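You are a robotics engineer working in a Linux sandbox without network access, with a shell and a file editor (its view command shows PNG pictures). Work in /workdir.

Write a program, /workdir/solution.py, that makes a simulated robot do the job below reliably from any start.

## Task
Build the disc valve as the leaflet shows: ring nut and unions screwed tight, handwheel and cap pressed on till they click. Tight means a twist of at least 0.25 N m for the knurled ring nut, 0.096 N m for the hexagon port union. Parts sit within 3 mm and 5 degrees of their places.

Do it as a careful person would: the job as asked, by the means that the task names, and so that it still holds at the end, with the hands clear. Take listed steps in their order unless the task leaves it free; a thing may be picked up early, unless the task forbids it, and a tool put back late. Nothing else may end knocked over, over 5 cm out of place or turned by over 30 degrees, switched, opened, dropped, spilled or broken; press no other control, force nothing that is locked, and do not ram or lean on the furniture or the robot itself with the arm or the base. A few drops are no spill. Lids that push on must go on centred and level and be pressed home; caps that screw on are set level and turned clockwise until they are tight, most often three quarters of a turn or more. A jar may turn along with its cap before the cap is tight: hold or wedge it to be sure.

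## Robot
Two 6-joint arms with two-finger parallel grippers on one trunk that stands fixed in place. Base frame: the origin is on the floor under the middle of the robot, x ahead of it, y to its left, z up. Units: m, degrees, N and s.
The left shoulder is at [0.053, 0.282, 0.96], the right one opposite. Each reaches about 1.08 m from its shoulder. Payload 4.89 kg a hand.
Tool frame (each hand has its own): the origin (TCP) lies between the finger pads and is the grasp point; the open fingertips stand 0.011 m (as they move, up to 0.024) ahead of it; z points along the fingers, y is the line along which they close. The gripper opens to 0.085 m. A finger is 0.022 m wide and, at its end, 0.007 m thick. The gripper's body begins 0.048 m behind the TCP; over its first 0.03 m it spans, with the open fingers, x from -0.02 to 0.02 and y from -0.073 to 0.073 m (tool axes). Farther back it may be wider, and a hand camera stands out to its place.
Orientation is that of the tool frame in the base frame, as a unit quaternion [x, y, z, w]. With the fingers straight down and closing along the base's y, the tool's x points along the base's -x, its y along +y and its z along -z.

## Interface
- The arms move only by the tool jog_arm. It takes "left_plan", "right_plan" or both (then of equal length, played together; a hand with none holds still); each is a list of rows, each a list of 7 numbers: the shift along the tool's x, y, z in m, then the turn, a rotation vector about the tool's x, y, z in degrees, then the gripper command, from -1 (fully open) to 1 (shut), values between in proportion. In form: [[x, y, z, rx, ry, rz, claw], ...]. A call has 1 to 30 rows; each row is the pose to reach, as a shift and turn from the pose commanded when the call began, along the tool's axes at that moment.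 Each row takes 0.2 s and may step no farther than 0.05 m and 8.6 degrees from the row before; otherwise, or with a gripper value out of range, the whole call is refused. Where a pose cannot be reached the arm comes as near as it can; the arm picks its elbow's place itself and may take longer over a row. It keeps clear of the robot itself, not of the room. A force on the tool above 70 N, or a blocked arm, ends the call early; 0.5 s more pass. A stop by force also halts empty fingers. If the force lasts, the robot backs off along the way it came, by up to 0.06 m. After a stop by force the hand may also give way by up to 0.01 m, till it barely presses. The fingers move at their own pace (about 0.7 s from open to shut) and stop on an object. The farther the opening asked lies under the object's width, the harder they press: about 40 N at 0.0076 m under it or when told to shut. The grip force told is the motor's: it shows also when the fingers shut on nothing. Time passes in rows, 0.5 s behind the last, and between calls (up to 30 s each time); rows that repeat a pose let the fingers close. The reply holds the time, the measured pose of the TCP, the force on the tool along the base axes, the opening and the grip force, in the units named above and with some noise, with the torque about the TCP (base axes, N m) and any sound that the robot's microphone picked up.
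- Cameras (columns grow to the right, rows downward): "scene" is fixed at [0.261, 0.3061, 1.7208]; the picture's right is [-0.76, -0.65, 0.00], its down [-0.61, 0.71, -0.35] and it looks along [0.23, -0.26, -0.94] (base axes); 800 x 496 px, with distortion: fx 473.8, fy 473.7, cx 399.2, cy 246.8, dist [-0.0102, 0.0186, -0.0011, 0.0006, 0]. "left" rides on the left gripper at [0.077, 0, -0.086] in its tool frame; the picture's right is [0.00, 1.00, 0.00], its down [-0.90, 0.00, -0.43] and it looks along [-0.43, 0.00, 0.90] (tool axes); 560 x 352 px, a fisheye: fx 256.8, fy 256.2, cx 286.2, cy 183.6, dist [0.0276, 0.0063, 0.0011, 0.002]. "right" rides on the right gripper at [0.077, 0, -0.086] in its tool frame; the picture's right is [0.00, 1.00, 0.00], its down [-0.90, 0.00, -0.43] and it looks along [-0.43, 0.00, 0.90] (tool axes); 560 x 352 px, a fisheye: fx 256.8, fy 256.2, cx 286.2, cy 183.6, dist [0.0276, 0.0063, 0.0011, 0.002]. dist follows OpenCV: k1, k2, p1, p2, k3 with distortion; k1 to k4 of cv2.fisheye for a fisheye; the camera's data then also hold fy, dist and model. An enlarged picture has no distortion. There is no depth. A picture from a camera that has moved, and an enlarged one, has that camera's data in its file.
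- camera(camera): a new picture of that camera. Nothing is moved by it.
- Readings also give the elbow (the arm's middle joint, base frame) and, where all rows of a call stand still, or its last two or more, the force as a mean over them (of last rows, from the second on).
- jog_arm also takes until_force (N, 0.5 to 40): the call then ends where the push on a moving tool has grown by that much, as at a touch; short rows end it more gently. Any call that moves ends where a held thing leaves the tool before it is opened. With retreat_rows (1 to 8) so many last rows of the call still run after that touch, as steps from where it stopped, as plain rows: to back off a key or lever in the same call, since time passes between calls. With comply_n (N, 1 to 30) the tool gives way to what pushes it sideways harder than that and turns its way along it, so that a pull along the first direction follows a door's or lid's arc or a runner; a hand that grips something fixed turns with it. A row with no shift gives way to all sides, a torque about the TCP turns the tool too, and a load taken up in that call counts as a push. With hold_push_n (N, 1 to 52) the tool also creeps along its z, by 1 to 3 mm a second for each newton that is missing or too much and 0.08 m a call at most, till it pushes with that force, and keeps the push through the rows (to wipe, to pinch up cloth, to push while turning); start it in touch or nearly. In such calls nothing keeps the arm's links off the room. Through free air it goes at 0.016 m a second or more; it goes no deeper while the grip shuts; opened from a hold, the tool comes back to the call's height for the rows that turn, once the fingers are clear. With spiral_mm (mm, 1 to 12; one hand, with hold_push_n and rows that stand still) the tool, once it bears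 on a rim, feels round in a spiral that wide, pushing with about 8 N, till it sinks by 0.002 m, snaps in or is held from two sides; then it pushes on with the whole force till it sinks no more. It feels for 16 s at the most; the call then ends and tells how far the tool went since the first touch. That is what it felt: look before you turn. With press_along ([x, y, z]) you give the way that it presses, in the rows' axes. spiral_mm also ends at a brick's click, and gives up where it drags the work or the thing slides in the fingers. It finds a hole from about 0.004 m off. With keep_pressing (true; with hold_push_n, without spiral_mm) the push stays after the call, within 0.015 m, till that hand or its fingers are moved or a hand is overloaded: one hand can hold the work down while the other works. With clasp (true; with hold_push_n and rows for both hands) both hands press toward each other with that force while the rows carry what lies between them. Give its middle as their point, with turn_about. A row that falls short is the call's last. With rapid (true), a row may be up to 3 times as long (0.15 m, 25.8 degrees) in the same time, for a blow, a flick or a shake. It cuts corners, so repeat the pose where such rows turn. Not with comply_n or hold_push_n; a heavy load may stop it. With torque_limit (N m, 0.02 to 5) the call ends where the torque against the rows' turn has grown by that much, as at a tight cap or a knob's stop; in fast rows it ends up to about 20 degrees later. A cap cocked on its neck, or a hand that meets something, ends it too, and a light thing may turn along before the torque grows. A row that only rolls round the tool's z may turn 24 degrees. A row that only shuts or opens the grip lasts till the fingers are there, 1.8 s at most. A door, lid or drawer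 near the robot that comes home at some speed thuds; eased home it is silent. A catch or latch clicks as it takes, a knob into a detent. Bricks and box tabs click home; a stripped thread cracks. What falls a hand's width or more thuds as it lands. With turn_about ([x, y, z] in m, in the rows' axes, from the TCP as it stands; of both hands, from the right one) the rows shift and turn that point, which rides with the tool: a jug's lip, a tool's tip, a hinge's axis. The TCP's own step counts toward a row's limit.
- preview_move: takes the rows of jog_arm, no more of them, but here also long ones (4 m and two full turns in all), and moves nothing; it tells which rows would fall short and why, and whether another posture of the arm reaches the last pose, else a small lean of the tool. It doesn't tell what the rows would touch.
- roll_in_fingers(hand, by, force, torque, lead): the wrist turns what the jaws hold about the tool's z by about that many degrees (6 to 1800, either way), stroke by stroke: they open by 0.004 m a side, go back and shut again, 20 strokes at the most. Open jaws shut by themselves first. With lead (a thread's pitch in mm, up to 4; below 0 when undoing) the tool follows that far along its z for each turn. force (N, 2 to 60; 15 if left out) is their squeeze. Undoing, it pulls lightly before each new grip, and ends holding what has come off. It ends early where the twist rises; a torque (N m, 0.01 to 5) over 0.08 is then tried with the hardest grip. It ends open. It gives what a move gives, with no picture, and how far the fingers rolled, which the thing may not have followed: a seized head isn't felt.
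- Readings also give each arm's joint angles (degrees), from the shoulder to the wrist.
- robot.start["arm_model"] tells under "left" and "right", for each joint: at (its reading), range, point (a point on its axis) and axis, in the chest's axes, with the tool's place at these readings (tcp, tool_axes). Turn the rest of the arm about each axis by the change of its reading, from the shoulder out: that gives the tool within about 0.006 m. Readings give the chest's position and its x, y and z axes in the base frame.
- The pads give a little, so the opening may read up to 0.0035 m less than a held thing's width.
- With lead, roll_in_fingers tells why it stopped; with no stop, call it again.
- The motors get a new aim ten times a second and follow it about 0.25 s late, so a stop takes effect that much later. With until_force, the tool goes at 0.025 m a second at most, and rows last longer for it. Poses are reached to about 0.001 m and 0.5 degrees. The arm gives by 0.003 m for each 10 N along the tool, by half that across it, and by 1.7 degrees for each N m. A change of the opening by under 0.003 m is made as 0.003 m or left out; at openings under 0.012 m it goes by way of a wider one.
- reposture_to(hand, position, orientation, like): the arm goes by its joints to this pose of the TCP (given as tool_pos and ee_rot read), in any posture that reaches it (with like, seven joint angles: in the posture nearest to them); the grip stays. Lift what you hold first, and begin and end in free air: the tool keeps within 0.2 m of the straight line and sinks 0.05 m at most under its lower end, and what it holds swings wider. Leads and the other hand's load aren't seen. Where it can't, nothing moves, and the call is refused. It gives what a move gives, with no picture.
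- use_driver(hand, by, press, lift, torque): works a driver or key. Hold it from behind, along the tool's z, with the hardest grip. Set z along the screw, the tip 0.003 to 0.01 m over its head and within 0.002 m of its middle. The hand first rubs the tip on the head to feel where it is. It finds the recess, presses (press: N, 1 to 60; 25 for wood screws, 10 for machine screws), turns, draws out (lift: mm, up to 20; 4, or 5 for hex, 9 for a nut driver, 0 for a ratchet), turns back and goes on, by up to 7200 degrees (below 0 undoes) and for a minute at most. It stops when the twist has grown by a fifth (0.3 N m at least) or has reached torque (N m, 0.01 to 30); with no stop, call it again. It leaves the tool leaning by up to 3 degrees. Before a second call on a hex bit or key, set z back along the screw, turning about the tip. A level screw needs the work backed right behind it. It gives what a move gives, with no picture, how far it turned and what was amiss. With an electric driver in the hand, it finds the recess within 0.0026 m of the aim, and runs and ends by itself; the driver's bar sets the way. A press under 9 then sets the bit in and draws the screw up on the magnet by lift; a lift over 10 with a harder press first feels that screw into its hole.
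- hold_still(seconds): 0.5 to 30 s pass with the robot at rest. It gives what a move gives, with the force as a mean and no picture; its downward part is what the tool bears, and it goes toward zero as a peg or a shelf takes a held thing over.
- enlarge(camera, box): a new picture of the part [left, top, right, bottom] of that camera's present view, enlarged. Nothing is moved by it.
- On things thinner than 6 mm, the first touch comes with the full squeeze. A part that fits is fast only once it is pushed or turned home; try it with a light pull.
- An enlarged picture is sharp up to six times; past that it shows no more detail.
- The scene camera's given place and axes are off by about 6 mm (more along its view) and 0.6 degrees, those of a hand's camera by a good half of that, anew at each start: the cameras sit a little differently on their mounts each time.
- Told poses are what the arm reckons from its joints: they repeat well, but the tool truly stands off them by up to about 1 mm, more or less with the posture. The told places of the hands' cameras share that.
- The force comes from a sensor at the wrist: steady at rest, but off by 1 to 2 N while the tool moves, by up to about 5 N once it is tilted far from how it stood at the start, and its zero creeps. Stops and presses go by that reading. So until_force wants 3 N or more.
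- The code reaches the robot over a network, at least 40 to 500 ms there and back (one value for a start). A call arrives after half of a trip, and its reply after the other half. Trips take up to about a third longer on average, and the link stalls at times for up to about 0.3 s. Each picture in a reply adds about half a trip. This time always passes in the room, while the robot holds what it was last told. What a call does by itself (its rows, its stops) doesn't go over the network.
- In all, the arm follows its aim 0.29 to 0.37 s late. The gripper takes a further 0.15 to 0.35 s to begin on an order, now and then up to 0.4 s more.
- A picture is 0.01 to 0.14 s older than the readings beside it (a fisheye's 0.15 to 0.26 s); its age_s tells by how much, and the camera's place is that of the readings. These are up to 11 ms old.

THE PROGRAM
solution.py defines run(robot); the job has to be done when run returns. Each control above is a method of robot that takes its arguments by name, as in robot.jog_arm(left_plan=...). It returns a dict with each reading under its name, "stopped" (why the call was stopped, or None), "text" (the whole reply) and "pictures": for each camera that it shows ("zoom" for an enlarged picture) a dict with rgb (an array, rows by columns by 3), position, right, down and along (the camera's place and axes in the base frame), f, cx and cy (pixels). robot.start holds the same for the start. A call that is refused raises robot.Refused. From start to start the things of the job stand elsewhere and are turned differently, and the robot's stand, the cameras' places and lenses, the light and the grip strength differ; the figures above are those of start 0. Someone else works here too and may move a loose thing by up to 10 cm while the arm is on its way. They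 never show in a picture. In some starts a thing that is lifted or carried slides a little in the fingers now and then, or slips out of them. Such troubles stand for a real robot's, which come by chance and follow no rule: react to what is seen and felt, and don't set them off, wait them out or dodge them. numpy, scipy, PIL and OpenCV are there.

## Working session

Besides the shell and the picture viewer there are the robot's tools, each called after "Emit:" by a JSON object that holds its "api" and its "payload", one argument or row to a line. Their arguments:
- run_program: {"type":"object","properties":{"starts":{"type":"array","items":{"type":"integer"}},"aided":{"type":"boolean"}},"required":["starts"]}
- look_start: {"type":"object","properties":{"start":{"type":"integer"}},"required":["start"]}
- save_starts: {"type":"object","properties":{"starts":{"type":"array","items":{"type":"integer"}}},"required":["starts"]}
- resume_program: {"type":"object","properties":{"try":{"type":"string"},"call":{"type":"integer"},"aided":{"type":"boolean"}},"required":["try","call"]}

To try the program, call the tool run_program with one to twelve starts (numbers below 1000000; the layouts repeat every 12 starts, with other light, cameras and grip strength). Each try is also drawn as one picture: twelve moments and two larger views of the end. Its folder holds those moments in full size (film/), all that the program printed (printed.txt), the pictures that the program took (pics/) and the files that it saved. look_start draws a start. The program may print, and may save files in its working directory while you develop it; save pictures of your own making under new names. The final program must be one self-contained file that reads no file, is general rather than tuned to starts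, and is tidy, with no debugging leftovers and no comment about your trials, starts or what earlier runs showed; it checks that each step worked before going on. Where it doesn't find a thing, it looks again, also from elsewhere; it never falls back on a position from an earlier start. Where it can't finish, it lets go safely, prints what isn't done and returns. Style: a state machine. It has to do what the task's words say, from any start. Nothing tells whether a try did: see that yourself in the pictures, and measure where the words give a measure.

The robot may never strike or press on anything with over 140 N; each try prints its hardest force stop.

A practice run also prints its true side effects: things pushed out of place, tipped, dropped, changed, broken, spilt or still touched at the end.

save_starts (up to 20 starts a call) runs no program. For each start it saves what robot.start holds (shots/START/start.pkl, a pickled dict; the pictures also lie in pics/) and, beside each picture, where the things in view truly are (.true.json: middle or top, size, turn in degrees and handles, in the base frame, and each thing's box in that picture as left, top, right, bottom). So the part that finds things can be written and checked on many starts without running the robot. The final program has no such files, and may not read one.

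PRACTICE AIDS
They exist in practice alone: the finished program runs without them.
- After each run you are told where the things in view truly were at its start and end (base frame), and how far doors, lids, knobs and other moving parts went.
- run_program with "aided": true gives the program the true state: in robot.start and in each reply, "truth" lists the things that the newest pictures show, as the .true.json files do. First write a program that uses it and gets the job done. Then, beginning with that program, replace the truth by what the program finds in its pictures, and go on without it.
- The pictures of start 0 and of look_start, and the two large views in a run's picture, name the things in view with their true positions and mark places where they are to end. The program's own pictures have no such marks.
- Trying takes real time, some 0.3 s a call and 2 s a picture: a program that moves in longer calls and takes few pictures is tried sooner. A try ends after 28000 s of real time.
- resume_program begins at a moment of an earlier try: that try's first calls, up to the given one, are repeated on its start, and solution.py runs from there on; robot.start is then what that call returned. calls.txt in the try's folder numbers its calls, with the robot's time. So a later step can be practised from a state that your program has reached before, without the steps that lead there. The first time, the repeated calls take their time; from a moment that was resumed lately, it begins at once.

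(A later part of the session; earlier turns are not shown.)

View /tmp/m.jpg

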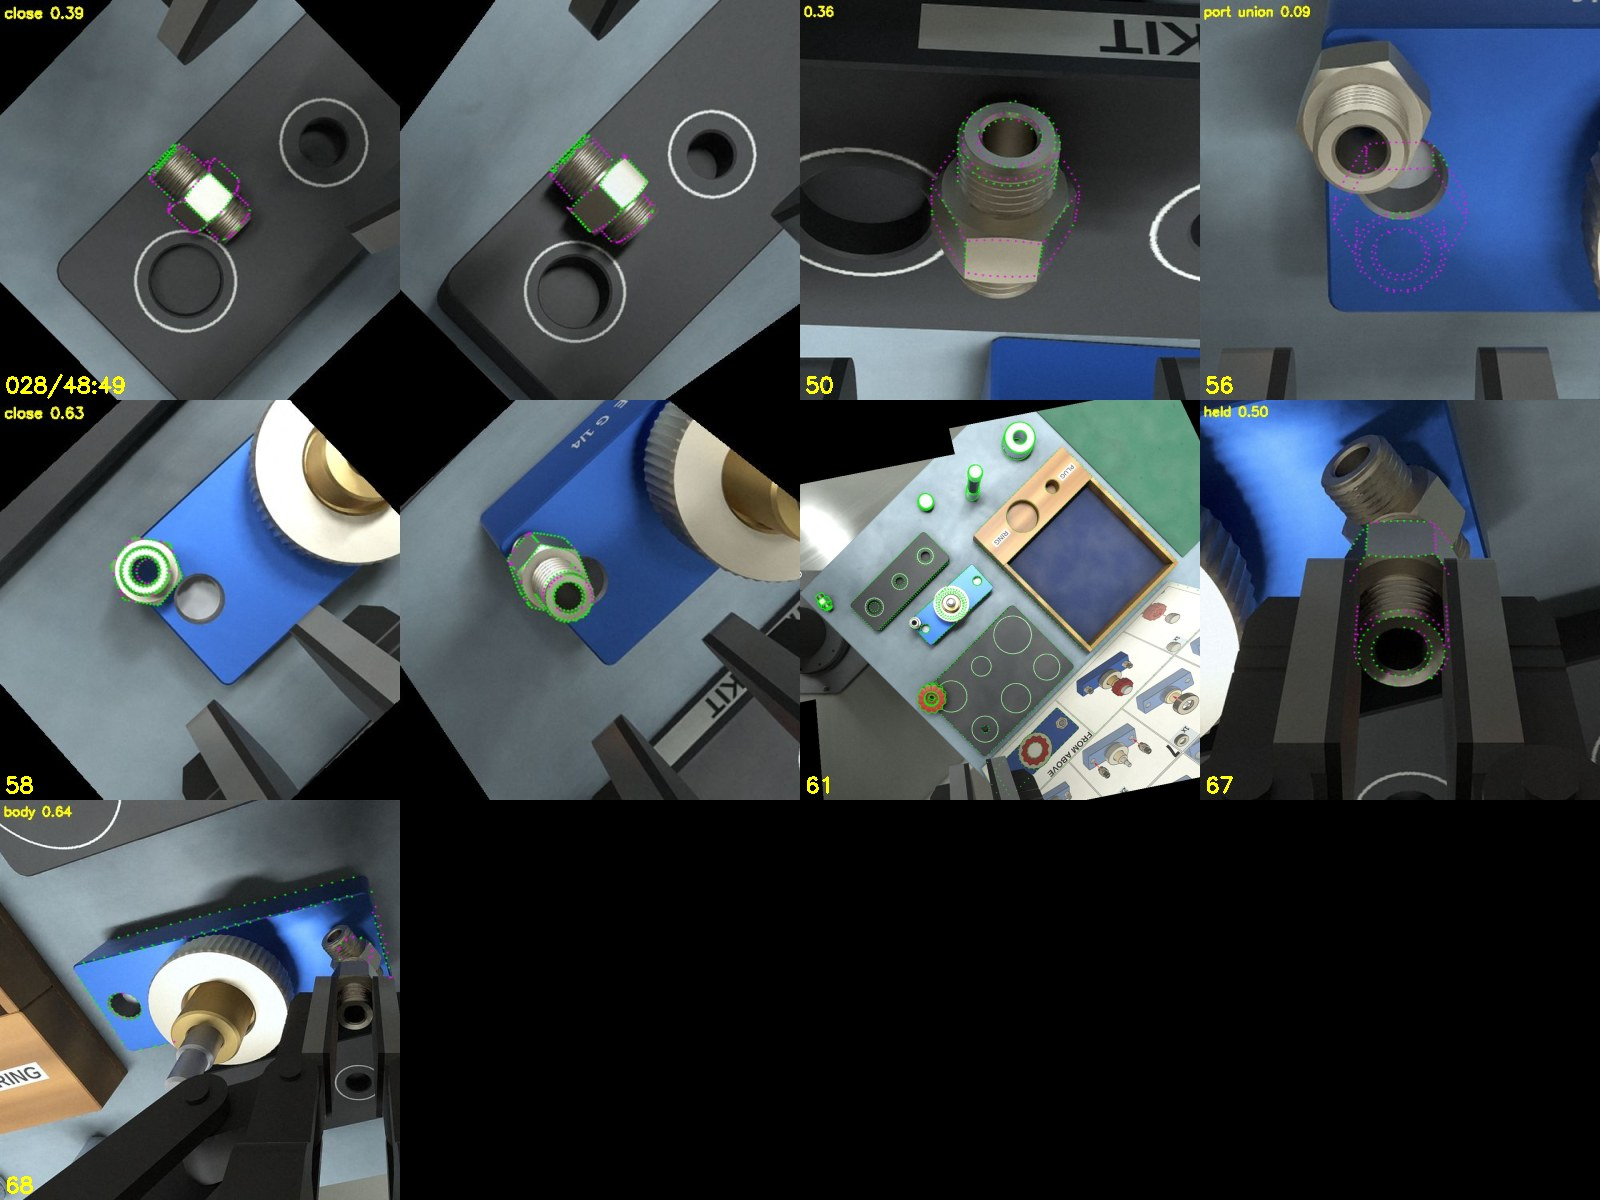

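```bash
cd /workdir && echo "== 54"; grep -v "screw\|twist_to\|bear_down\|  body True\|part True\|    f0\|stock" runs/028_start54/log.txt | awk '/== inspect port union/{f=1} f' | cut -c1-150 | head -42; echo "== 51"; head -24 runs/028_start51/log.txt | cut -c1-150; echo "== 46";  grep -v "screw\|twist_to\|bear_down\|  body True\|part True\|    f0\|stock" runs/028_start46/log.txt | sed -n '/^ *20[0-9]\.[0-9] == place bearing/,/== inspect bonnet/p' | cut -c1-150
```

```text
== 54
 368.9 == inspect port union call 188 real 951 rss 365
 374.2     close 0.49 f046 moved [1.2 2.  0.2] tilt 90 foot -0.2  true d[ 0.5 -0.4 -0.3] tilt 90
 374.2     plan w27+14 lean 0 rest tilt 90
 374.2 == pick port union call 192 real 964 rss 365
 384.9     pick 0.55 [-0.2  0.1  0. ] f047
 388.3     feel False [0.2 0.2 0.7] F [-0.1  0.3  0.7]
 389.6 == set_down port union call 197 real 977 rss 365
 399.9     held True 0.62 f048 [-0.9  0.1  2.8] 0.6 deg w 26.9  true d[-0.5  1.5 -1.3] tilt 90
 403.7    ! jog_arm stopped in row 3 (left hand): the force on the tool changed by as much as was asked; the commanded pose now li
 403.7     feel True [ 1.2  0.  10.8] F [ 0.4 -0.2  1. ]
 406.9 == inspect port union call 204 real 1009 rss 365
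 411.3     close 0.48 f049 moved [ -2.   -5.6 -10.4] tilt 90 foot -0.7  true d[ 0.1 -0.   0.4] tilt 90
 411.3     plan w20+14 lean 40 rest tilt 0
 411.3 == pick port union call 208 real 1020 rss 365
 421.6     pick 0.59 [ 0.4 -0.5  0.3] f050
 424.6    ! jog_arm stopped in row 10 (left hand): the force on the tool changed by as much as was asked; the commanded pose now l
 424.6     feel True [ 0.3  0.2 14.7] F [ 0.3 -0.1  1.9]
 424.6 TROUBLE the fingers met something above the port union
 424.6 == recover port union call 212 real 1032 rss 365
 427.5 == survey port union call 214 real 1035 rss 365
 441.9 == inspect port union call 225 real 1063 rss 492
 450.0     close 0.51 f052 moved [ 0.6  1.7 -0.2] tilt 90 foot -0.8  true d[ 0.2 -0.1  0.3] tilt 90
 450.0     plan w20+14 lean 40 rest tilt 0
 450.0 == pick port union call 229 real 1077 rss 492
 460.1     pick 0.43 [ 0.  -0.  -0.1] f053
 463.1    ! jog_arm stopped in row 10 (left hand): the force on the tool changed by as much as was asked; the commanded pose now l
 463.1     feel True [ 0.  -0.1 14.7] F [0.6 0.2 2.3]
 463.1 TROUBLE the fingers met something above the port union
 463.1 == recover port union call 232 real 1090 rss 492
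 466.2 == survey port union call 234 real 1094 rss 492
 480.9 == inspect port union call 245 real 1120 rss 492
 488.9     close 0.49 f055 moved [ 0.7  0.2 -0.4] tilt 90 foot -0.9  true d[ 0.5 -0.   0.2] tilt 90
 488.9     plan w27+14 lean 0 rest tilt 90
 488.9 == pick port union call 249 real 1139 rss 492
 498.6     pick 0.55 [-0.3  0.3  0. ] f056
 502.1     feel False [-0.4 -0.6  0.3] F [0.  0.  1.1]
 504.2 == set_down port union call 254 real 1158 rss 492
 506.3     held True 0.61 f057 [-0.6  0.5  0.2] 0.4 deg w 26.9  true d[ 0.8  1.3 -0.8] tilt 91
 509.3    ! jog_arm stopped in row 3 (left hand): the force on the tool changed by as much as was asked; the commanded pose now li
 509.3     feel True [-0.2 -0.3 11.6] F [ 0.1 -0.1  0.1]
 512.4 == inspect port union call 260 real 1218 rss 492
 546.8     close 0.48 f058 moved [-10.5  21.5 -10.5] tilt 90 foot -0.8  true d[0.8 0.4 0.2] tilt 90
== 51
   0.0 == find_body seat call 0 real 0 rss 119
   9.6     stock eaflet 74, e body 65, e case 75,  board 67,  board 70, dwheel LOST, bonnet LOST,  gauge LOST, ng nut LOST, seat LOST, pindle LOST, ea
   9.6     f001
   9.6 == make_room seat call 6 real 31 rss 166
  22.6 == calibrate seat call 7 real 43 rss 166
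  26.0     calibrate 0.79 [ 1.4 -1.9  7.5] f002
  29.0     calibrate 0.75 [-0.2 -3.   9.2] f003
  32.7     calibrate 0.80 [ 2.3 -0.9  5. ] f004
  38.0     calibrate 0.81 [-6.1 -6.4  7.6] f005
  46.0     calibrate 0.37 [  4.4 -10.7   8.2] f006
  46.0 TROUBLE the valve body is not where it was
  46.0 == recover seat call 17 real 96 rss 178
  46.0 == find_body seat call 17 real 96 rss 178
  60.0     stock eaflet 79, e body 63, e case 89,  board 70,  board 69, dwheel LOST, bonnet LOST,  gauge LOST, ng nut LOST, seat LOST, pindle LOST, ea
  60.0     f007
  60.0 == make_room seat call 23 real 140 rss 194
  73.3 == calibrate seat call 24 real 153 rss 194
  76.8     calibrate 0.80 [-1.5 -3.6  4.5] f008
  79.8     calibrate 0.79 [-0.3 -5.3  6.1] f009
  83.4     calibrate 0.78 [-2.1 -2.8  2.1] f010
  93.4     calibrate 0.72 [  3.3 -11.5   4.5] f011
  99.7     calibrate 0.79 [ 7.3 -1.5  4.4] f012
  99.7     mount [ 80.8  -2.3 -83.4] [467.5  -1.1 739.7] rms 0.09
  99.7 == survey seat call 35 real 196 rss 195
== 46
 203.4 == place bearing call 97 real 397 rss 484
 206.3    ! jog_arm stopped in row 11 (left hand): the held thing left the tool; the commanded pose is now the measured one heard: thud
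 206.3     short go place [66.1 31.8]
 206.3 TROUBLE the bearing has left the fingers
 206.3 == recover bearing call 98 real 402 rss 484
 210.9 == survey bearing call 101 real 409 rss 484
 219.7 == inspect bearing call 111 real 436 rss 484
 229.4     close 0.66 f027 moved [ 0.1  0.2 -0.8] tilt 0 foot 0.0  true d[ 0.5 -0.4 -0.1] tilt 0
 229.4     plan w17+14 lean 0 fit
 229.4 == pick bearing call 115 real 449 rss 484
 233.4     pick 0.70 [ 0.2 -0.1 -0.1] f028
 237.1     feel False [-0.3  0.2  0.8] F [ 0.6 -0.2 -0.1]
 238.8 == place bearing call 120 real 463 rss 484
 244.0     held True 0.58 f029 [-0.5  0.2  0.4] 0.1 deg w 16.8  true d[ 0.2 -0.5 -0.8] tilt 1
 251.6     feel False [-0.3 -0.3 -0.2] F [ 0.2 -0.2 -0.1]
 254.1 == check bearing call 127 real 494 rss 484
 256.4 == inspect bonnet call 130 real 504 rss 484
```

```bash
cd /workdir; wc -l src/*.py; ls runs | tail -20; free -m; nproc
```

```text
   127 src/a_base.py
    80 src/b_kin.py
   299 src/c_shapes.py
   328 src/d_vision.py
    81 src/e_parts.py
   180 src/f_hand.py
   293 src/g_bench.py
   359 src/h_plan.py
   470 src/i_job.py
  2217 total
027_start40
027_start41
027_start42
027_start43
027_start44
027_start45
027_start46
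027_start47
027_start48
027_start50
028_start46
028_start48
028_start51
028_start52
028_start53
028_start54
028_start55
028_start56
028_start57
028_start61
               total        used        free      shared  buff/cache   available
Mem:            3984         345        3492          13         385        3639
Swap:              0           0           0
2
```

```bash
cd /workdir; cat src/i_job.py | head -520
```

```text
# ---------------------------------------------------------------- the job

class Job:
    """The state machine. A state does one thing, checks that it worked, and returns the next state."""

    MOST_VISITS = 20  # to one state within one step of the leaflet

    def __init__(self, robot):
        self.robot = robot
        self.hands = [Hand(robot, "left"), Hand(robot, "right")]
        self.hand = self.helper = self.bench = self.planner = None
        self.calibrated = False
        self.todo = list(STEPS)
        self.visits = collections.Counter()
        self.searches = 0  # surveys since the part was last seen
        self.part = self.grasp = None
        self.rest = None  # where the held part is set down
        self.chances = 0  # how often it is still offered to the valve before that
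        self.secured = False  # whether it has been felt to be tight or pressed home
        self.way_back = None  # of the other hand, while that is at the valve

    def run(self, state):
        while state:
            self.visits[state.__name__] += 1
            if self.visits[state.__name__] > self.MOST_VISITS or sum(hand.knocks for hand in self.hands) > 2:
                state = self.give_up
            try:
                state = state()
            except (Trouble, self.robot.Refused) as trouble:
                print(f"{state.__name__}: {trouble}")
                state = None if state in (self.finish, self.give_up) else self.recover

    # ------------------------------------------------------------ helpers

    @property
    def kind(self):
        return self.todo[0][0]

    def site(self, height=0.0):
        """The point on the axis of the part's place, so many mm above the bench."""
        return self.bench.body.pose @ [self.todo[0][1], 0, height * MM]

    @property
    def height(self):
        """How high (mm) the foot of the part on the valve was last seen."""
        return self.part.pose.p[2] / MM

    def across_body(self):
        """The yaw nearest the present one at which the camera has the body side on."""
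        return self.hand.yaw + wrap(heading(self.bench.body.pose.R[:, 1]) - self.hand.yaw, 180)

    def holds(self):
        return self.hand.load and abs(self.hand.opening - self.grasp.width + 1.5 * MM) < 4 * MM

    def go(self, goal):
        require(way := self.planner.route(goal), "there is no free way for the hand")
        arrived = self.hand.play(way)
        self.planner.caution += 15 * MM * (not arrived and not self.hand.stopped)
        require(self.holds() or not self.hand.load, f"the {self.kind.name} has left the fingers")
        require(arrived, "the hand was stopped on its way")

    def look_at_body(self):
        """Measures the body's pose anew; tells whether it was about where expected."""
        bench, hand = self.bench, self.hand
        if bench.follow_body(hand.view(bench.body.pose @ (24 * MM * UP), 0.076)):
            return True
        centre = bench.body.pose.p
        bench.take_stock([hand.map_view(centre, 0.19, 0.7 * MM)], centre, 0.13, [BODY])
        require(bench.body.pose, "the valve body is not where it was")
        return False

    def look_in_hand(self):
        """Measures how the part sits in the fingers, where it may have slid."""
        hand, shape = self.hand, self.kind.shape
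        middle = hand.held @ shape.middle
        view = hand.view(hand.pose @ middle, shape.size + 12 * MM)
        view.camera, view.blockers = hand.mount, [(gripper(hand.opening + 1 * MM), Pose())]
        slack = [1.5, 0.3, 1, 0.5, 2, 5]
        spun = [hand.held @ Pose(turn(UP, spin)) for spin in np.arange(0, shape.period or 1, 15)]
        held, score = best_fit(shape, spun, [view], FINE, slack)
        if score < self.kind.sure + 0.2 or held.gap(hand.held)[0] > 1 * MM:
            slid = [held.turned(turn([0, 1, 0], pitch), middle).shifted([x * MM, 0, z * MM])
                    for x, z, pitch in itertools.product((0, -4, 4), (0, 4, 9), (0, -12, 12))]
            fits = [refine(shape, guess, [view], [2.5] + FINE, [3, 0.3, 3, 0.5, 8, 8]) for guess in slid]
            held, score = max(fits + [(held, score)], key=lambda fit: fit[1] - 8 * norm(fit[0] @ shape.middle - middle))
        hand.held = held
        return score > self.kind.sure

    def look_at_part(self, low, high):
        """Seeks the part on the valve, with its foot between these heights (mm)."""
        shape = self.kind.shape
        view = self.hand.view(self.site((low + high) / 2) + shape.middle, shape.size + (8 + (high - low) / 2) * MM)
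        return self.bench.follow_part(self.part, view, self.todo[0][1], np.arange(low, high + 1, 2))

    def plan_help(self, tools):
        """The first of the tool poses that lets the other hand get to the body, and that hand's way there."""
        self.helper.grip(0)
        for tool in tools[:6]:
            swept = [tool.shifted(24 * MM * UP)] + [tool @ Pose(turn(UP, degrees)) for degrees in (0, 20, 40)]
            if way := Planner(self.helper, self.bench, self.hand, swept).steadying():
                return tool, way
        return tools[0], None

    def withdraw_helper(self):
        """Takes the other hand back along the way that it came."""
        if self.way_back:
            helper, way = self.helper, self.way_back
            helper.rise(8 * MM)
            nearest = int(np.argmin([pose.gap(helper.pose)[0] for pose in way[:-1]]))
            require(helper.glide(way[nearest]) and helper.play(way[nearest:]), "the other hand cannot get back")
            self.way_back = None

    # ------------------------------------------------------------ states

    def find_body(self):
        """Looks down towards each blue patch of the scene, then from other places, until the body shows.

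        The room is not known yet, so the hands stay between where they began and the robot.
        """
        between = np.mean([self.robot.start[hand.side + "_tool_pos"] for hand in self.hands], axis=0)
        ground = between * [0.85, 0.85, 1] - 0.3 * UP
        for hand in self.hands:
            require(hand.glide(hand.pose.at_height(max(hand.pose.p[2], ground[2] + 0.4))), "a hand cannot rise")
        scene = self.robot.camera(camera="scene")["pictures"]["scene"]
        spots = blue_spots(overhead([scene], camera_of(scene), ground, 0.45, 3 * MM), ground[2] + 24 * MM)
        for spot in spots + [ground + [0, y, 0] for y in (0, -0.2, 0.2)]:
            spot = np.array([*spot[:2], ground[2]])
            hand, helper = sorted(self.hands, key=lambda hand: norm(spot - hand.linkage.points[0]))
            yaw = heading(spot - hand.linkage.points[0]) + 40 * (self.visits["find_body"] - 1)
            tool = hand.lookout(np.clip(spot, ground - 0.07, ground + 0.07), yaw)
            if hand.linkage.solve([tool])[1][0] < 4:
                continue
            require(helper.glide(helper.parked(0), 35 * MM) and hand.glide(tool, 35 * MM, 2),
                    "a hand was stopped on its way")
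            view = hand.map_view(spot, 0.4, 1.5 * MM)
            body, score = seek_body(view, ground[2])
            if score > BODY.sure + 0.05:
                self.hand, self.helper, self.bench = hand, helper, Bench(body)
                self.bench.take_stock([view], body.p, 0.36, FIXTURES)
                return self.make_room
        raise Trouble("the valve body is not in sight")

    def make_room(self):
        """Swings the other arm aside, as far as the wall allows."""
        hand, helper, bench = self.hand, self.helper, self.bench
        planner = Planner(helper, bench, hand, [hand.pose])
        goals = [helper.parked(swing) for swing in (35, 25, 15) if bench.walls]
        ways = (planner.route(goal) for goal in goals if planner.is_free([goal], bench.solids(), 14 * MM))
        if way := next(filter(None, ways), None):
            require(helper.play(way), "the other hand was stopped on its way")
        self.planner = Planner(hand, bench, helper, [helper.pose])
        return self.calibrate

    def calibrate(self):
        """Finds how the camera sits on the hand, from views of the body from several sides."""
        hand, bench, sightings = self.hand, self.bench, []
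        body, yaw = bench.body, hand.yaw + wrap(self.across_body() - hand.yaw, 90)
        for change, lean in ((0, 0), (0, 22), (0, -25), (105, 0), (-105, 0)):
            self.go(self.planner.viewpoint(body.middle, lean, 0.205, yaw + change, body))
            view = hand.view(body.middle, 0.085)
            guesses = [body.pose] + [body.pose.shifted(7 * MM * level(60 * k)) for k in range(6)]
            pose, score = best_fit(body.shape, guesses, [view], [4, 3, 2] + FINE, [20, 20, 20, 3, 3, 3])
            require(score > BODY.sure, "the valve body is not where it was")
            sightings.append((hand.pose, view.camera.inv @ pose))
        marks = np.array([[-60, 0, 24], [60, 0, 24], [0, 25, 24], [0, -25, 24]]) * MM
        mount, pose, error = solve_mount(hand.told_mount, sightings, marks)
        require(error < 0.4, "the views of the valve body disagree")
        hand.mount, bench.top, self.calibrated = mount, pose.p[2], True
        body.pose = Pose(turn(UP, heading(pose.R[:, 0])), pose.p)
        return self.survey

    def survey(self):
        """Maps the bench from two lookouts; while that finds nothing, from ever other ones."""
        bench, hand, searches = self.bench, self.hand, self.searches
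        self.searches += 1
        centre = np.array([*np.mean(bench.footholds, axis=0), bench.top])
        centre += 0.12 * (searches > 1) * level(137 * searches)
        yaw = heading(centre - hand.linkage.points[0]) - 45 + 50 * searches
        views = []
        for change, aside in ((0, -0.08), (90, 0.08)):
            self.go(self.planner.lookout(centre, yaw + change, aside))
            views.append(hand.map_view(centre, 0.32, 0.65 * MM))
        if searches % 4 == 3:
            bench.decoys.clear()
        bench.align(views[0], [BODY])
        bench.take_stock(views[:1], centre, 0.32, SUPPORTS)
        bench.align(views[1], SUPPORTS)
        bench.take_stock(views, centre, 0.32, FIXTURES)
        bench.take_stock(views, centre, 0.32, SMALL_THINGS, [kind for kind, _ in self.todo])
        needed = [thing for thing in bench.loose if thing.kind is self.kind]
        if not (hand.load or self.part in bench.fitted or any(thing.pose for thing in needed)):
            bench.suspect(self.part or needed[0], views, centre, 0.32, searches)
        return self.choose

    def choose(self):
        """Decides what the present step needs next."""
        bench = self.bench
        if not self.todo:
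            return self.finish
        if not bench.body.pose:
            return self.survey
        if self.hand.load:
            return self.place if self.chances else self.set_down
        if self.part in bench.fitted:
            return self.check
        found = [thing for thing in bench.loose if thing.kind is self.kind and thing.pose]
        if found and self.part not in found:
            self.part = max(found, key=lambda thing: thing.score)
        return self.inspect if found else self.survey

    def inspect(self):
        """Measures the part from two sides and plans how to take it."""
        hand, part, views = self.hand, self.part, []
        for lean in (-22, 8):
            self.go(self.planner.viewpoint(part.middle, lean, 0.19, hand.yaw, part))
            views.append(hand.map_view(part.middle, 0.055, 0.22 * MM))
        pose, score = self.bench.close_fit(part, views, 30 * MM)
        if score < 0.38:
            self.bench.dismiss(part)
            raise Trouble(f"the {part.kind.name} is not where it was")
        off_centre = norm(pose @ part.shape.middle - part.middle) > 15 * MM
        part.pose, part.seen_at, self.searches = pose, pose @ part.shape.middle, 0
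        if off_centre:
            return self.inspect
        if norm(pose.p - self.site(self.kind.home)) < 2 * MM and angle(pose.z, UP) < 4:
            self.bench.move(part, self.bench.fitted, self.bench.body.pose.inv @ pose)
            return self.check
        self.bench.follow_neighbours(part, views)
        self.grasp, rest = self.planner.plan(part, self.site())
        self.rest, self.chances = (rest, 0) if rest else (pose, 3)
        return self.pick

    def pick(self):
        """Takes the part, after a last look that it has not been moved."""
        hand, part, grasp, others = self.hand, self.part, self.grasp, self.bench.solids(self.part)
        hand.grip(grasp.opening)
        self.go(grasp.hover)
        view = hand.view(part.middle, part.shape.size + 10 * MM)
        pose, score = refine(part.shape, part.pose, [view], FINE, [0.4, 0.4, 0.2, 0.3, 0.3, 1], others)
        shown = len(view.visible_edges(part.shape, part.pose, others)[0]) > 40
        if shown and (score < part.kind.sure or pose.gap(part.pose)[0] > 2 * MM):
            return self.inspect
        self.planner.tried.append(grasp.tool)
        hand.feel_towards(grasp.tool, 6)
        require(hand.pose.gap(grasp.tool)[0] < 2 * MM, f"the fingers met something above the {part.kind.name}")
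        hand.load, hand.held = part.shape, hand.pose.inv @ part.pose
        hand.grip(0)
        require(self.holds(), f"the fingers did not shut on the {part.kind.name}")
        self.bench.move(part)
        return self.choose

    def set_down(self):
        """Leaves the held part where it can be taken in a better way."""
        hand, shape, planner = self.hand, self.kind.shape, self.planner
        tool = self.rest @ hand.held.inv
        self.go(tool.shifted(25 * MM * UP))
        if self.look_in_hand():
            corrected = hand.carrying(self.rest, tool.R)
            if planner.is_free([corrected], self.bench.solids(), -1 * MM):
                tool = corrected
        require(hand.glide(tool.shifted(12 * MM * UP), 5 * MM), "the hand was stopped on its way")
        hand.feel_towards(tool.shifted(-2 * MM * UP), 4)
        require(self.holds(), f"the {self.kind.name} has left the fingers")
        pose = hand.pose @ hand.held
        if angle(pose.z, UP) < 30:
            pose = Pose(turn_onto(pose.z, UP) @ pose.R, [*pose.p[:2], (pose @ shape.skin)[:, 2].min()])
        hand.let_go(self.grasp.width + 12 * MM)
        hand.rise(40 * MM)
        self.bench.move(self.part, self.bench.loose, pose)
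        return self.inspect

    def place(self):
        """Lines the held part up over its place and lowers it there."""
        hand, kind, planner = self.hand, self.kind, self.planner
        self.chances, hand.clicks = self.chances - 1, 0
        yaw, stroke = self.across_body(), 0
        if kind.pitch:
            yaw, stroke = planner.sweep(self.site(kind.home) + hand.held.p[2] * UP, self.grasp.width)
        fitting = lambda: planner.fitting(kind, self.site(), hand.held, self.grasp.width, yaw)
        for _ in range(4):
            require(tool := fitting(), f"the {kind.name} cannot be fitted as it is held")
            self.go(tool.shifted((kind.entry + 12) * MM * UP))
            if not self.look_in_hand():
                return self.choose
            if self.look_at_body() and fitting() and np.less(tool.gap(fitting()), (4 * MM, 4)).all():
                break
        else:
            raise Trouble(f"the {kind.name} does not stay lined up")
        tool = fitting()
        require(hand.glide(tool.shifted((kind.entry + 3) * MM * UP), 5 * MM, 1), "the hand was stopped on its way")
        beyond = 0 if kind in (SEAT, BEARING) else 2
        hand.feel_towards(tool.shifted((kind.let_go - beyond) * MM * UP), 9)
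        require(self.holds(), f"the {kind.name} has left the fingers")
        if hand.pose.p[2] - tool.p[2] > (kind.let_go + (4 if kind is BONNET else 1.5)) * MM:
            print(f"place: the {kind.name} does not go in")
            hand.glide(tool.shifted((kind.entry + 12) * MM * UP), 8 * MM)
            return self.choose
        if kind.pitch:
            stroke -= abs(wrap(hand.yaw - yaw))
            hand.play([hand.pose.turned(turn(UP, -degrees), hand.pose @ hand.held.p)
                       for degrees in np.arange(8, stroke + 9, 8)[:-1]] or [hand.pose], hold_push_n=4, torque_limit=0.1)
        self.leave_on_valve(kind.home if kind in (SEAT, BEARING) else kind.let_go)
        hand.rise(12 * MM)
        return self.check

    def leave_on_valve(self, height):
        self.hand.let_go(self.grasp.width + (5.5 if self.kind is UNION else 9) * MM)
        self.bench.move(self.part, self.bench.fitted, Pose(None, [self.todo[0][1], 0, height * MM]))
        self.secured = False

    def check(self):
        """Looks how the part sits on the valve, and decides whether the step is done."""
        bench, kind = self.bench, self.kind
        yaw = self.across_body() + 180 * (self.visits["check"] > 3)
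        self.go(self.planner.viewpoint(self.site(kind.home) + kind.shape.middle, 0, 0.18 + kind.shape.height / 2,
                                       yaw, bench.body, *bench.fitted))
        if not self.look_at_body():
            return self.check
        if not (self.look_at_part(kind.home - 1, kind.home + 6) or self.look_at_part(kind.home + 7, kind.entry + 2)):
            bench.move(self.part, bench.loose, bench.body.pose @ self.part.pose)
            return self.inspect
        above = self.height - kind.home
        if kind.pitch:
            done, remedy = self.secured and above < 2, self.screw if above < 7 else None
        elif kind in (HANDWHEEL, CAP):
            done, remedy = self.secured and above < (3 if self.hand.clicks else 1.5), self.press
        else:
            done = above < (1.5 if kind.press else 2.5) and angle(self.part.pose.z, UP) < 4
            remedy = self.press if kind.press else None
        if done:
            self.todo.pop(0)
            self.visits.clear()
            self.part, self.planner.caution, self.planner.tried = None, 0.0, []
            return self.choose
        if remedy and (self.visits["check"] % 5 or above < 2):
            return remedy
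        bench.move(self.part, bench.loose, bench.body.pose @ self.part.pose)
        return self.inspect

    def screw(self):
        """Runs the part down its thread, stroke by stroke, until it stalls on its seat."""
        hand, kind = self.hand, self.kind
        width, tips = kind.hold[0] * MM, kind.hold[1] * MM + tip_reach(kind.hold[0] * MM)
        opening, idle_strokes = width + (5.5 if kind is UNION else 10) * MM, 0
        yaw, stroke = self.planner.sweep(self.site(kind.home) + tips * UP, opening)
        grasp = lambda: Pose(tool_axes(yaw), self.site(self.height) + tips * UP)
        hand.grip(opening)
        self.go(grasp().shifted(12 * MM * UP))
        while idle_strokes < 3:
            before = self.height
            require(hand.glide(grasp().shifted(8 * MM * UP), 5 * MM) and not hand.feel_towards(grasp(), 8),
                    f"the fingers met something above the {kind.name}")
            hand.grip(0)
            require(abs(hand.opening - width) < 4 * MM, f"the fingers did not shut on the {kind.name}")
            last = (before - kind.home) / kind.pitch * 360 < stroke + 120
            stalled = not hand.play(hand.rolls(stroke, 7 if last else 15), hold_push_n=4, torque_limit=0.09)
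            hand.grip(opening)
            hand.rise(13 * MM)
            back = hand.rolls(20 - (yaw - hand.yaw + 20) % 360, 22)
            require(hand.play(back + back[-1:] * 2), "the hand was stopped in turning")
            if not (self.look_at_body() and self.look_at_part(before - 2, before)):
                return self.check
            sank = before - self.height > 0.3 * kind.pitch * stroke / 360
            if self.height < kind.home + 1 and (stalled or not sank):
                return self.line_up
            idle_strokes += not sank
        return self.check

    def line_up(self):
        """Brings the fingers over the seated part's grip. For the nut, the other hand holds the body down."""
        hand, helper, kind, body = self.hand, self.helper, self.kind, self.bench.body.pose
        width, tips = (size * MM for size in kind.wrench)
        along = heading(body.R[:, 0])
        yaws = along + (heading(self.part.pose.R[:, 0]) + np.arange(0, 360, 60) if kind is UNION
                        else 15 + np.arange(0, 360, 30))
        hand.grip(width + (7 if kind is UNION else 10) * MM)
        tools = self.planner.uprights(self.site(self.height) + (tips + tip_reach(width)) * UP,
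                                      sorted(yaws, key=lambda yaw: abs(wrap(yaw - 15 - along, 180))),
                                      hand.opening, self.part)
        tool, way = self.plan_help(tools) if kind is NUT else (tools[0], None)
        self.grasp = Grasp(tool, width, hand.opening, tool.shifted(24 * MM * UP))
        self.go(self.grasp.hover)
        if way:
            self.way_back = way[::-1] + [helper.pose] * 3
            require(helper.play(way), "the other hand was stopped on its way")
            helper.tare()
            require(helper.feel_towards(way[-1].shifted(-12 * MM * UP), 4) and helper.bear_down(20, keep_pressing=True),
                    "the other hand does not bear on the valve body")
        return self.tighten

    def tighten(self):
        """Gives the seated part its full twist, measured at the wrist.

        Where the body is not held and may turn along, the hand pushes it onto the bench meanwhile.
        """
        hand, kind, grasp = self.hand, self.kind, self.grasp
        hand.tare(4)
        require(not hand.feel_towards(grasp.tool, 8), f"the fingers met something above the {kind.name}")
        hand.grip(0)
        require(abs(hand.opening - grasp.width) < 3 * MM, f"the fingers did not shut on the {kind.name}")
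        push = {} if self.way_back else {"hold_push_n": 12 if kind is NUT else 9}
        self.secured = hand.twist_to(kind.twist, **push) and hand.pose.p[2] > grasp.tool.p[2] - 2.3 * MM
        hand.grip(grasp.opening)
        self.withdraw_helper()
        hand.rise(20 * MM)
        return self.check

    def press(self):
        """Pushes the part home with the fingertips, harder at each try."""
        hand, (opening, force) = self.hand, self.kind.press
        hand.grip(opening * MM)
        top = self.site(self.height) + (self.kind.shape.height + tip_reach(hand.opening)) * UP
        tool = self.planner.uprights(top, self.across_body() + np.array([0, 180, 90, 270]), hand.opening,
                                     self.bench.body, *self.bench.fitted)[0]
        self.go(tool.shifted(8 * MM * UP))
        hand.tare()
        require(hand.feel_towards(tool.shifted(-4 * MM * UP), 4) and abs(hand.pose.p[2] - top[2]) < 3 * MM,
                f"the top of the {self.kind.name} was not felt")
        hand.bear_down(min(force * (0.8 + 0.2 * self.visits["press"]), 42))
        hand.rise(15 * MM)
        self.secured = hand.clicks > 0 or self.visits["press"] > 2
        return self.check

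    def recover(self):
        """Gets the hands clear after trouble, and finds out what has become of the part."""
        hand, bench = self.hand, self.bench
        if not self.calibrated:
            return self.find_body
        hand.rest()
        if hand.load and not self.holds():
            over_site = bench.body.pose and norm((hand.pose @ hand.held.p - self.site())[:2]) < 6 * MM
            if over_site:
                self.leave_on_valve(self.kind.let_go)
            else:
                self.part.seen_at = hand.pose.at_height(bench.top).p
                hand.let_go(hand.opening + 6 * MM)
                bench.move(self.part, bench.loose)
        elif not hand.load and hand.claw == 1:
            hand.grip(hand.opening + 6 * MM)
        self.withdraw_helper()
        if hand.pose.p[2] < bench.top + 0.14:
            hand.rise(40 * MM)
        else:
            over_bench = [*np.mean(bench.footholds, axis=0), bench.top + 0.3]
            hand.glide(hand.pose.shifted(0.3 * (over_bench - hand.pose.p)))
        return self.survey

    def finish(self):
        print("The valve is built.")
        self.hand.glide(self.hand.pose.at_height(self.bench.top + 0.25))

    def give_up(self):
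        """Lets go of the part on the bench, clears the hand and tells what is left to do."""
        print("Not done:", ", ".join(kind.name for kind, _ in self.todo))
        hand = self.hand
        self.withdraw_helper()
        if hand and hand.load:
            tool = self.rest @ hand.held.inv
            self.go(tool.shifted(25 * MM * UP))
            hand.feel_towards(tool.shifted(-5 * MM * UP), 4)
        if hand:
            hand.let_go(hand.opening + 8 * MM)
            hand.glide(hand.pose.at_height(max(hand.pose.p[2], self.bench.top + 0.25)))


def run(robot):
    job = Job(robot)
    job.run(job.find_body)
```

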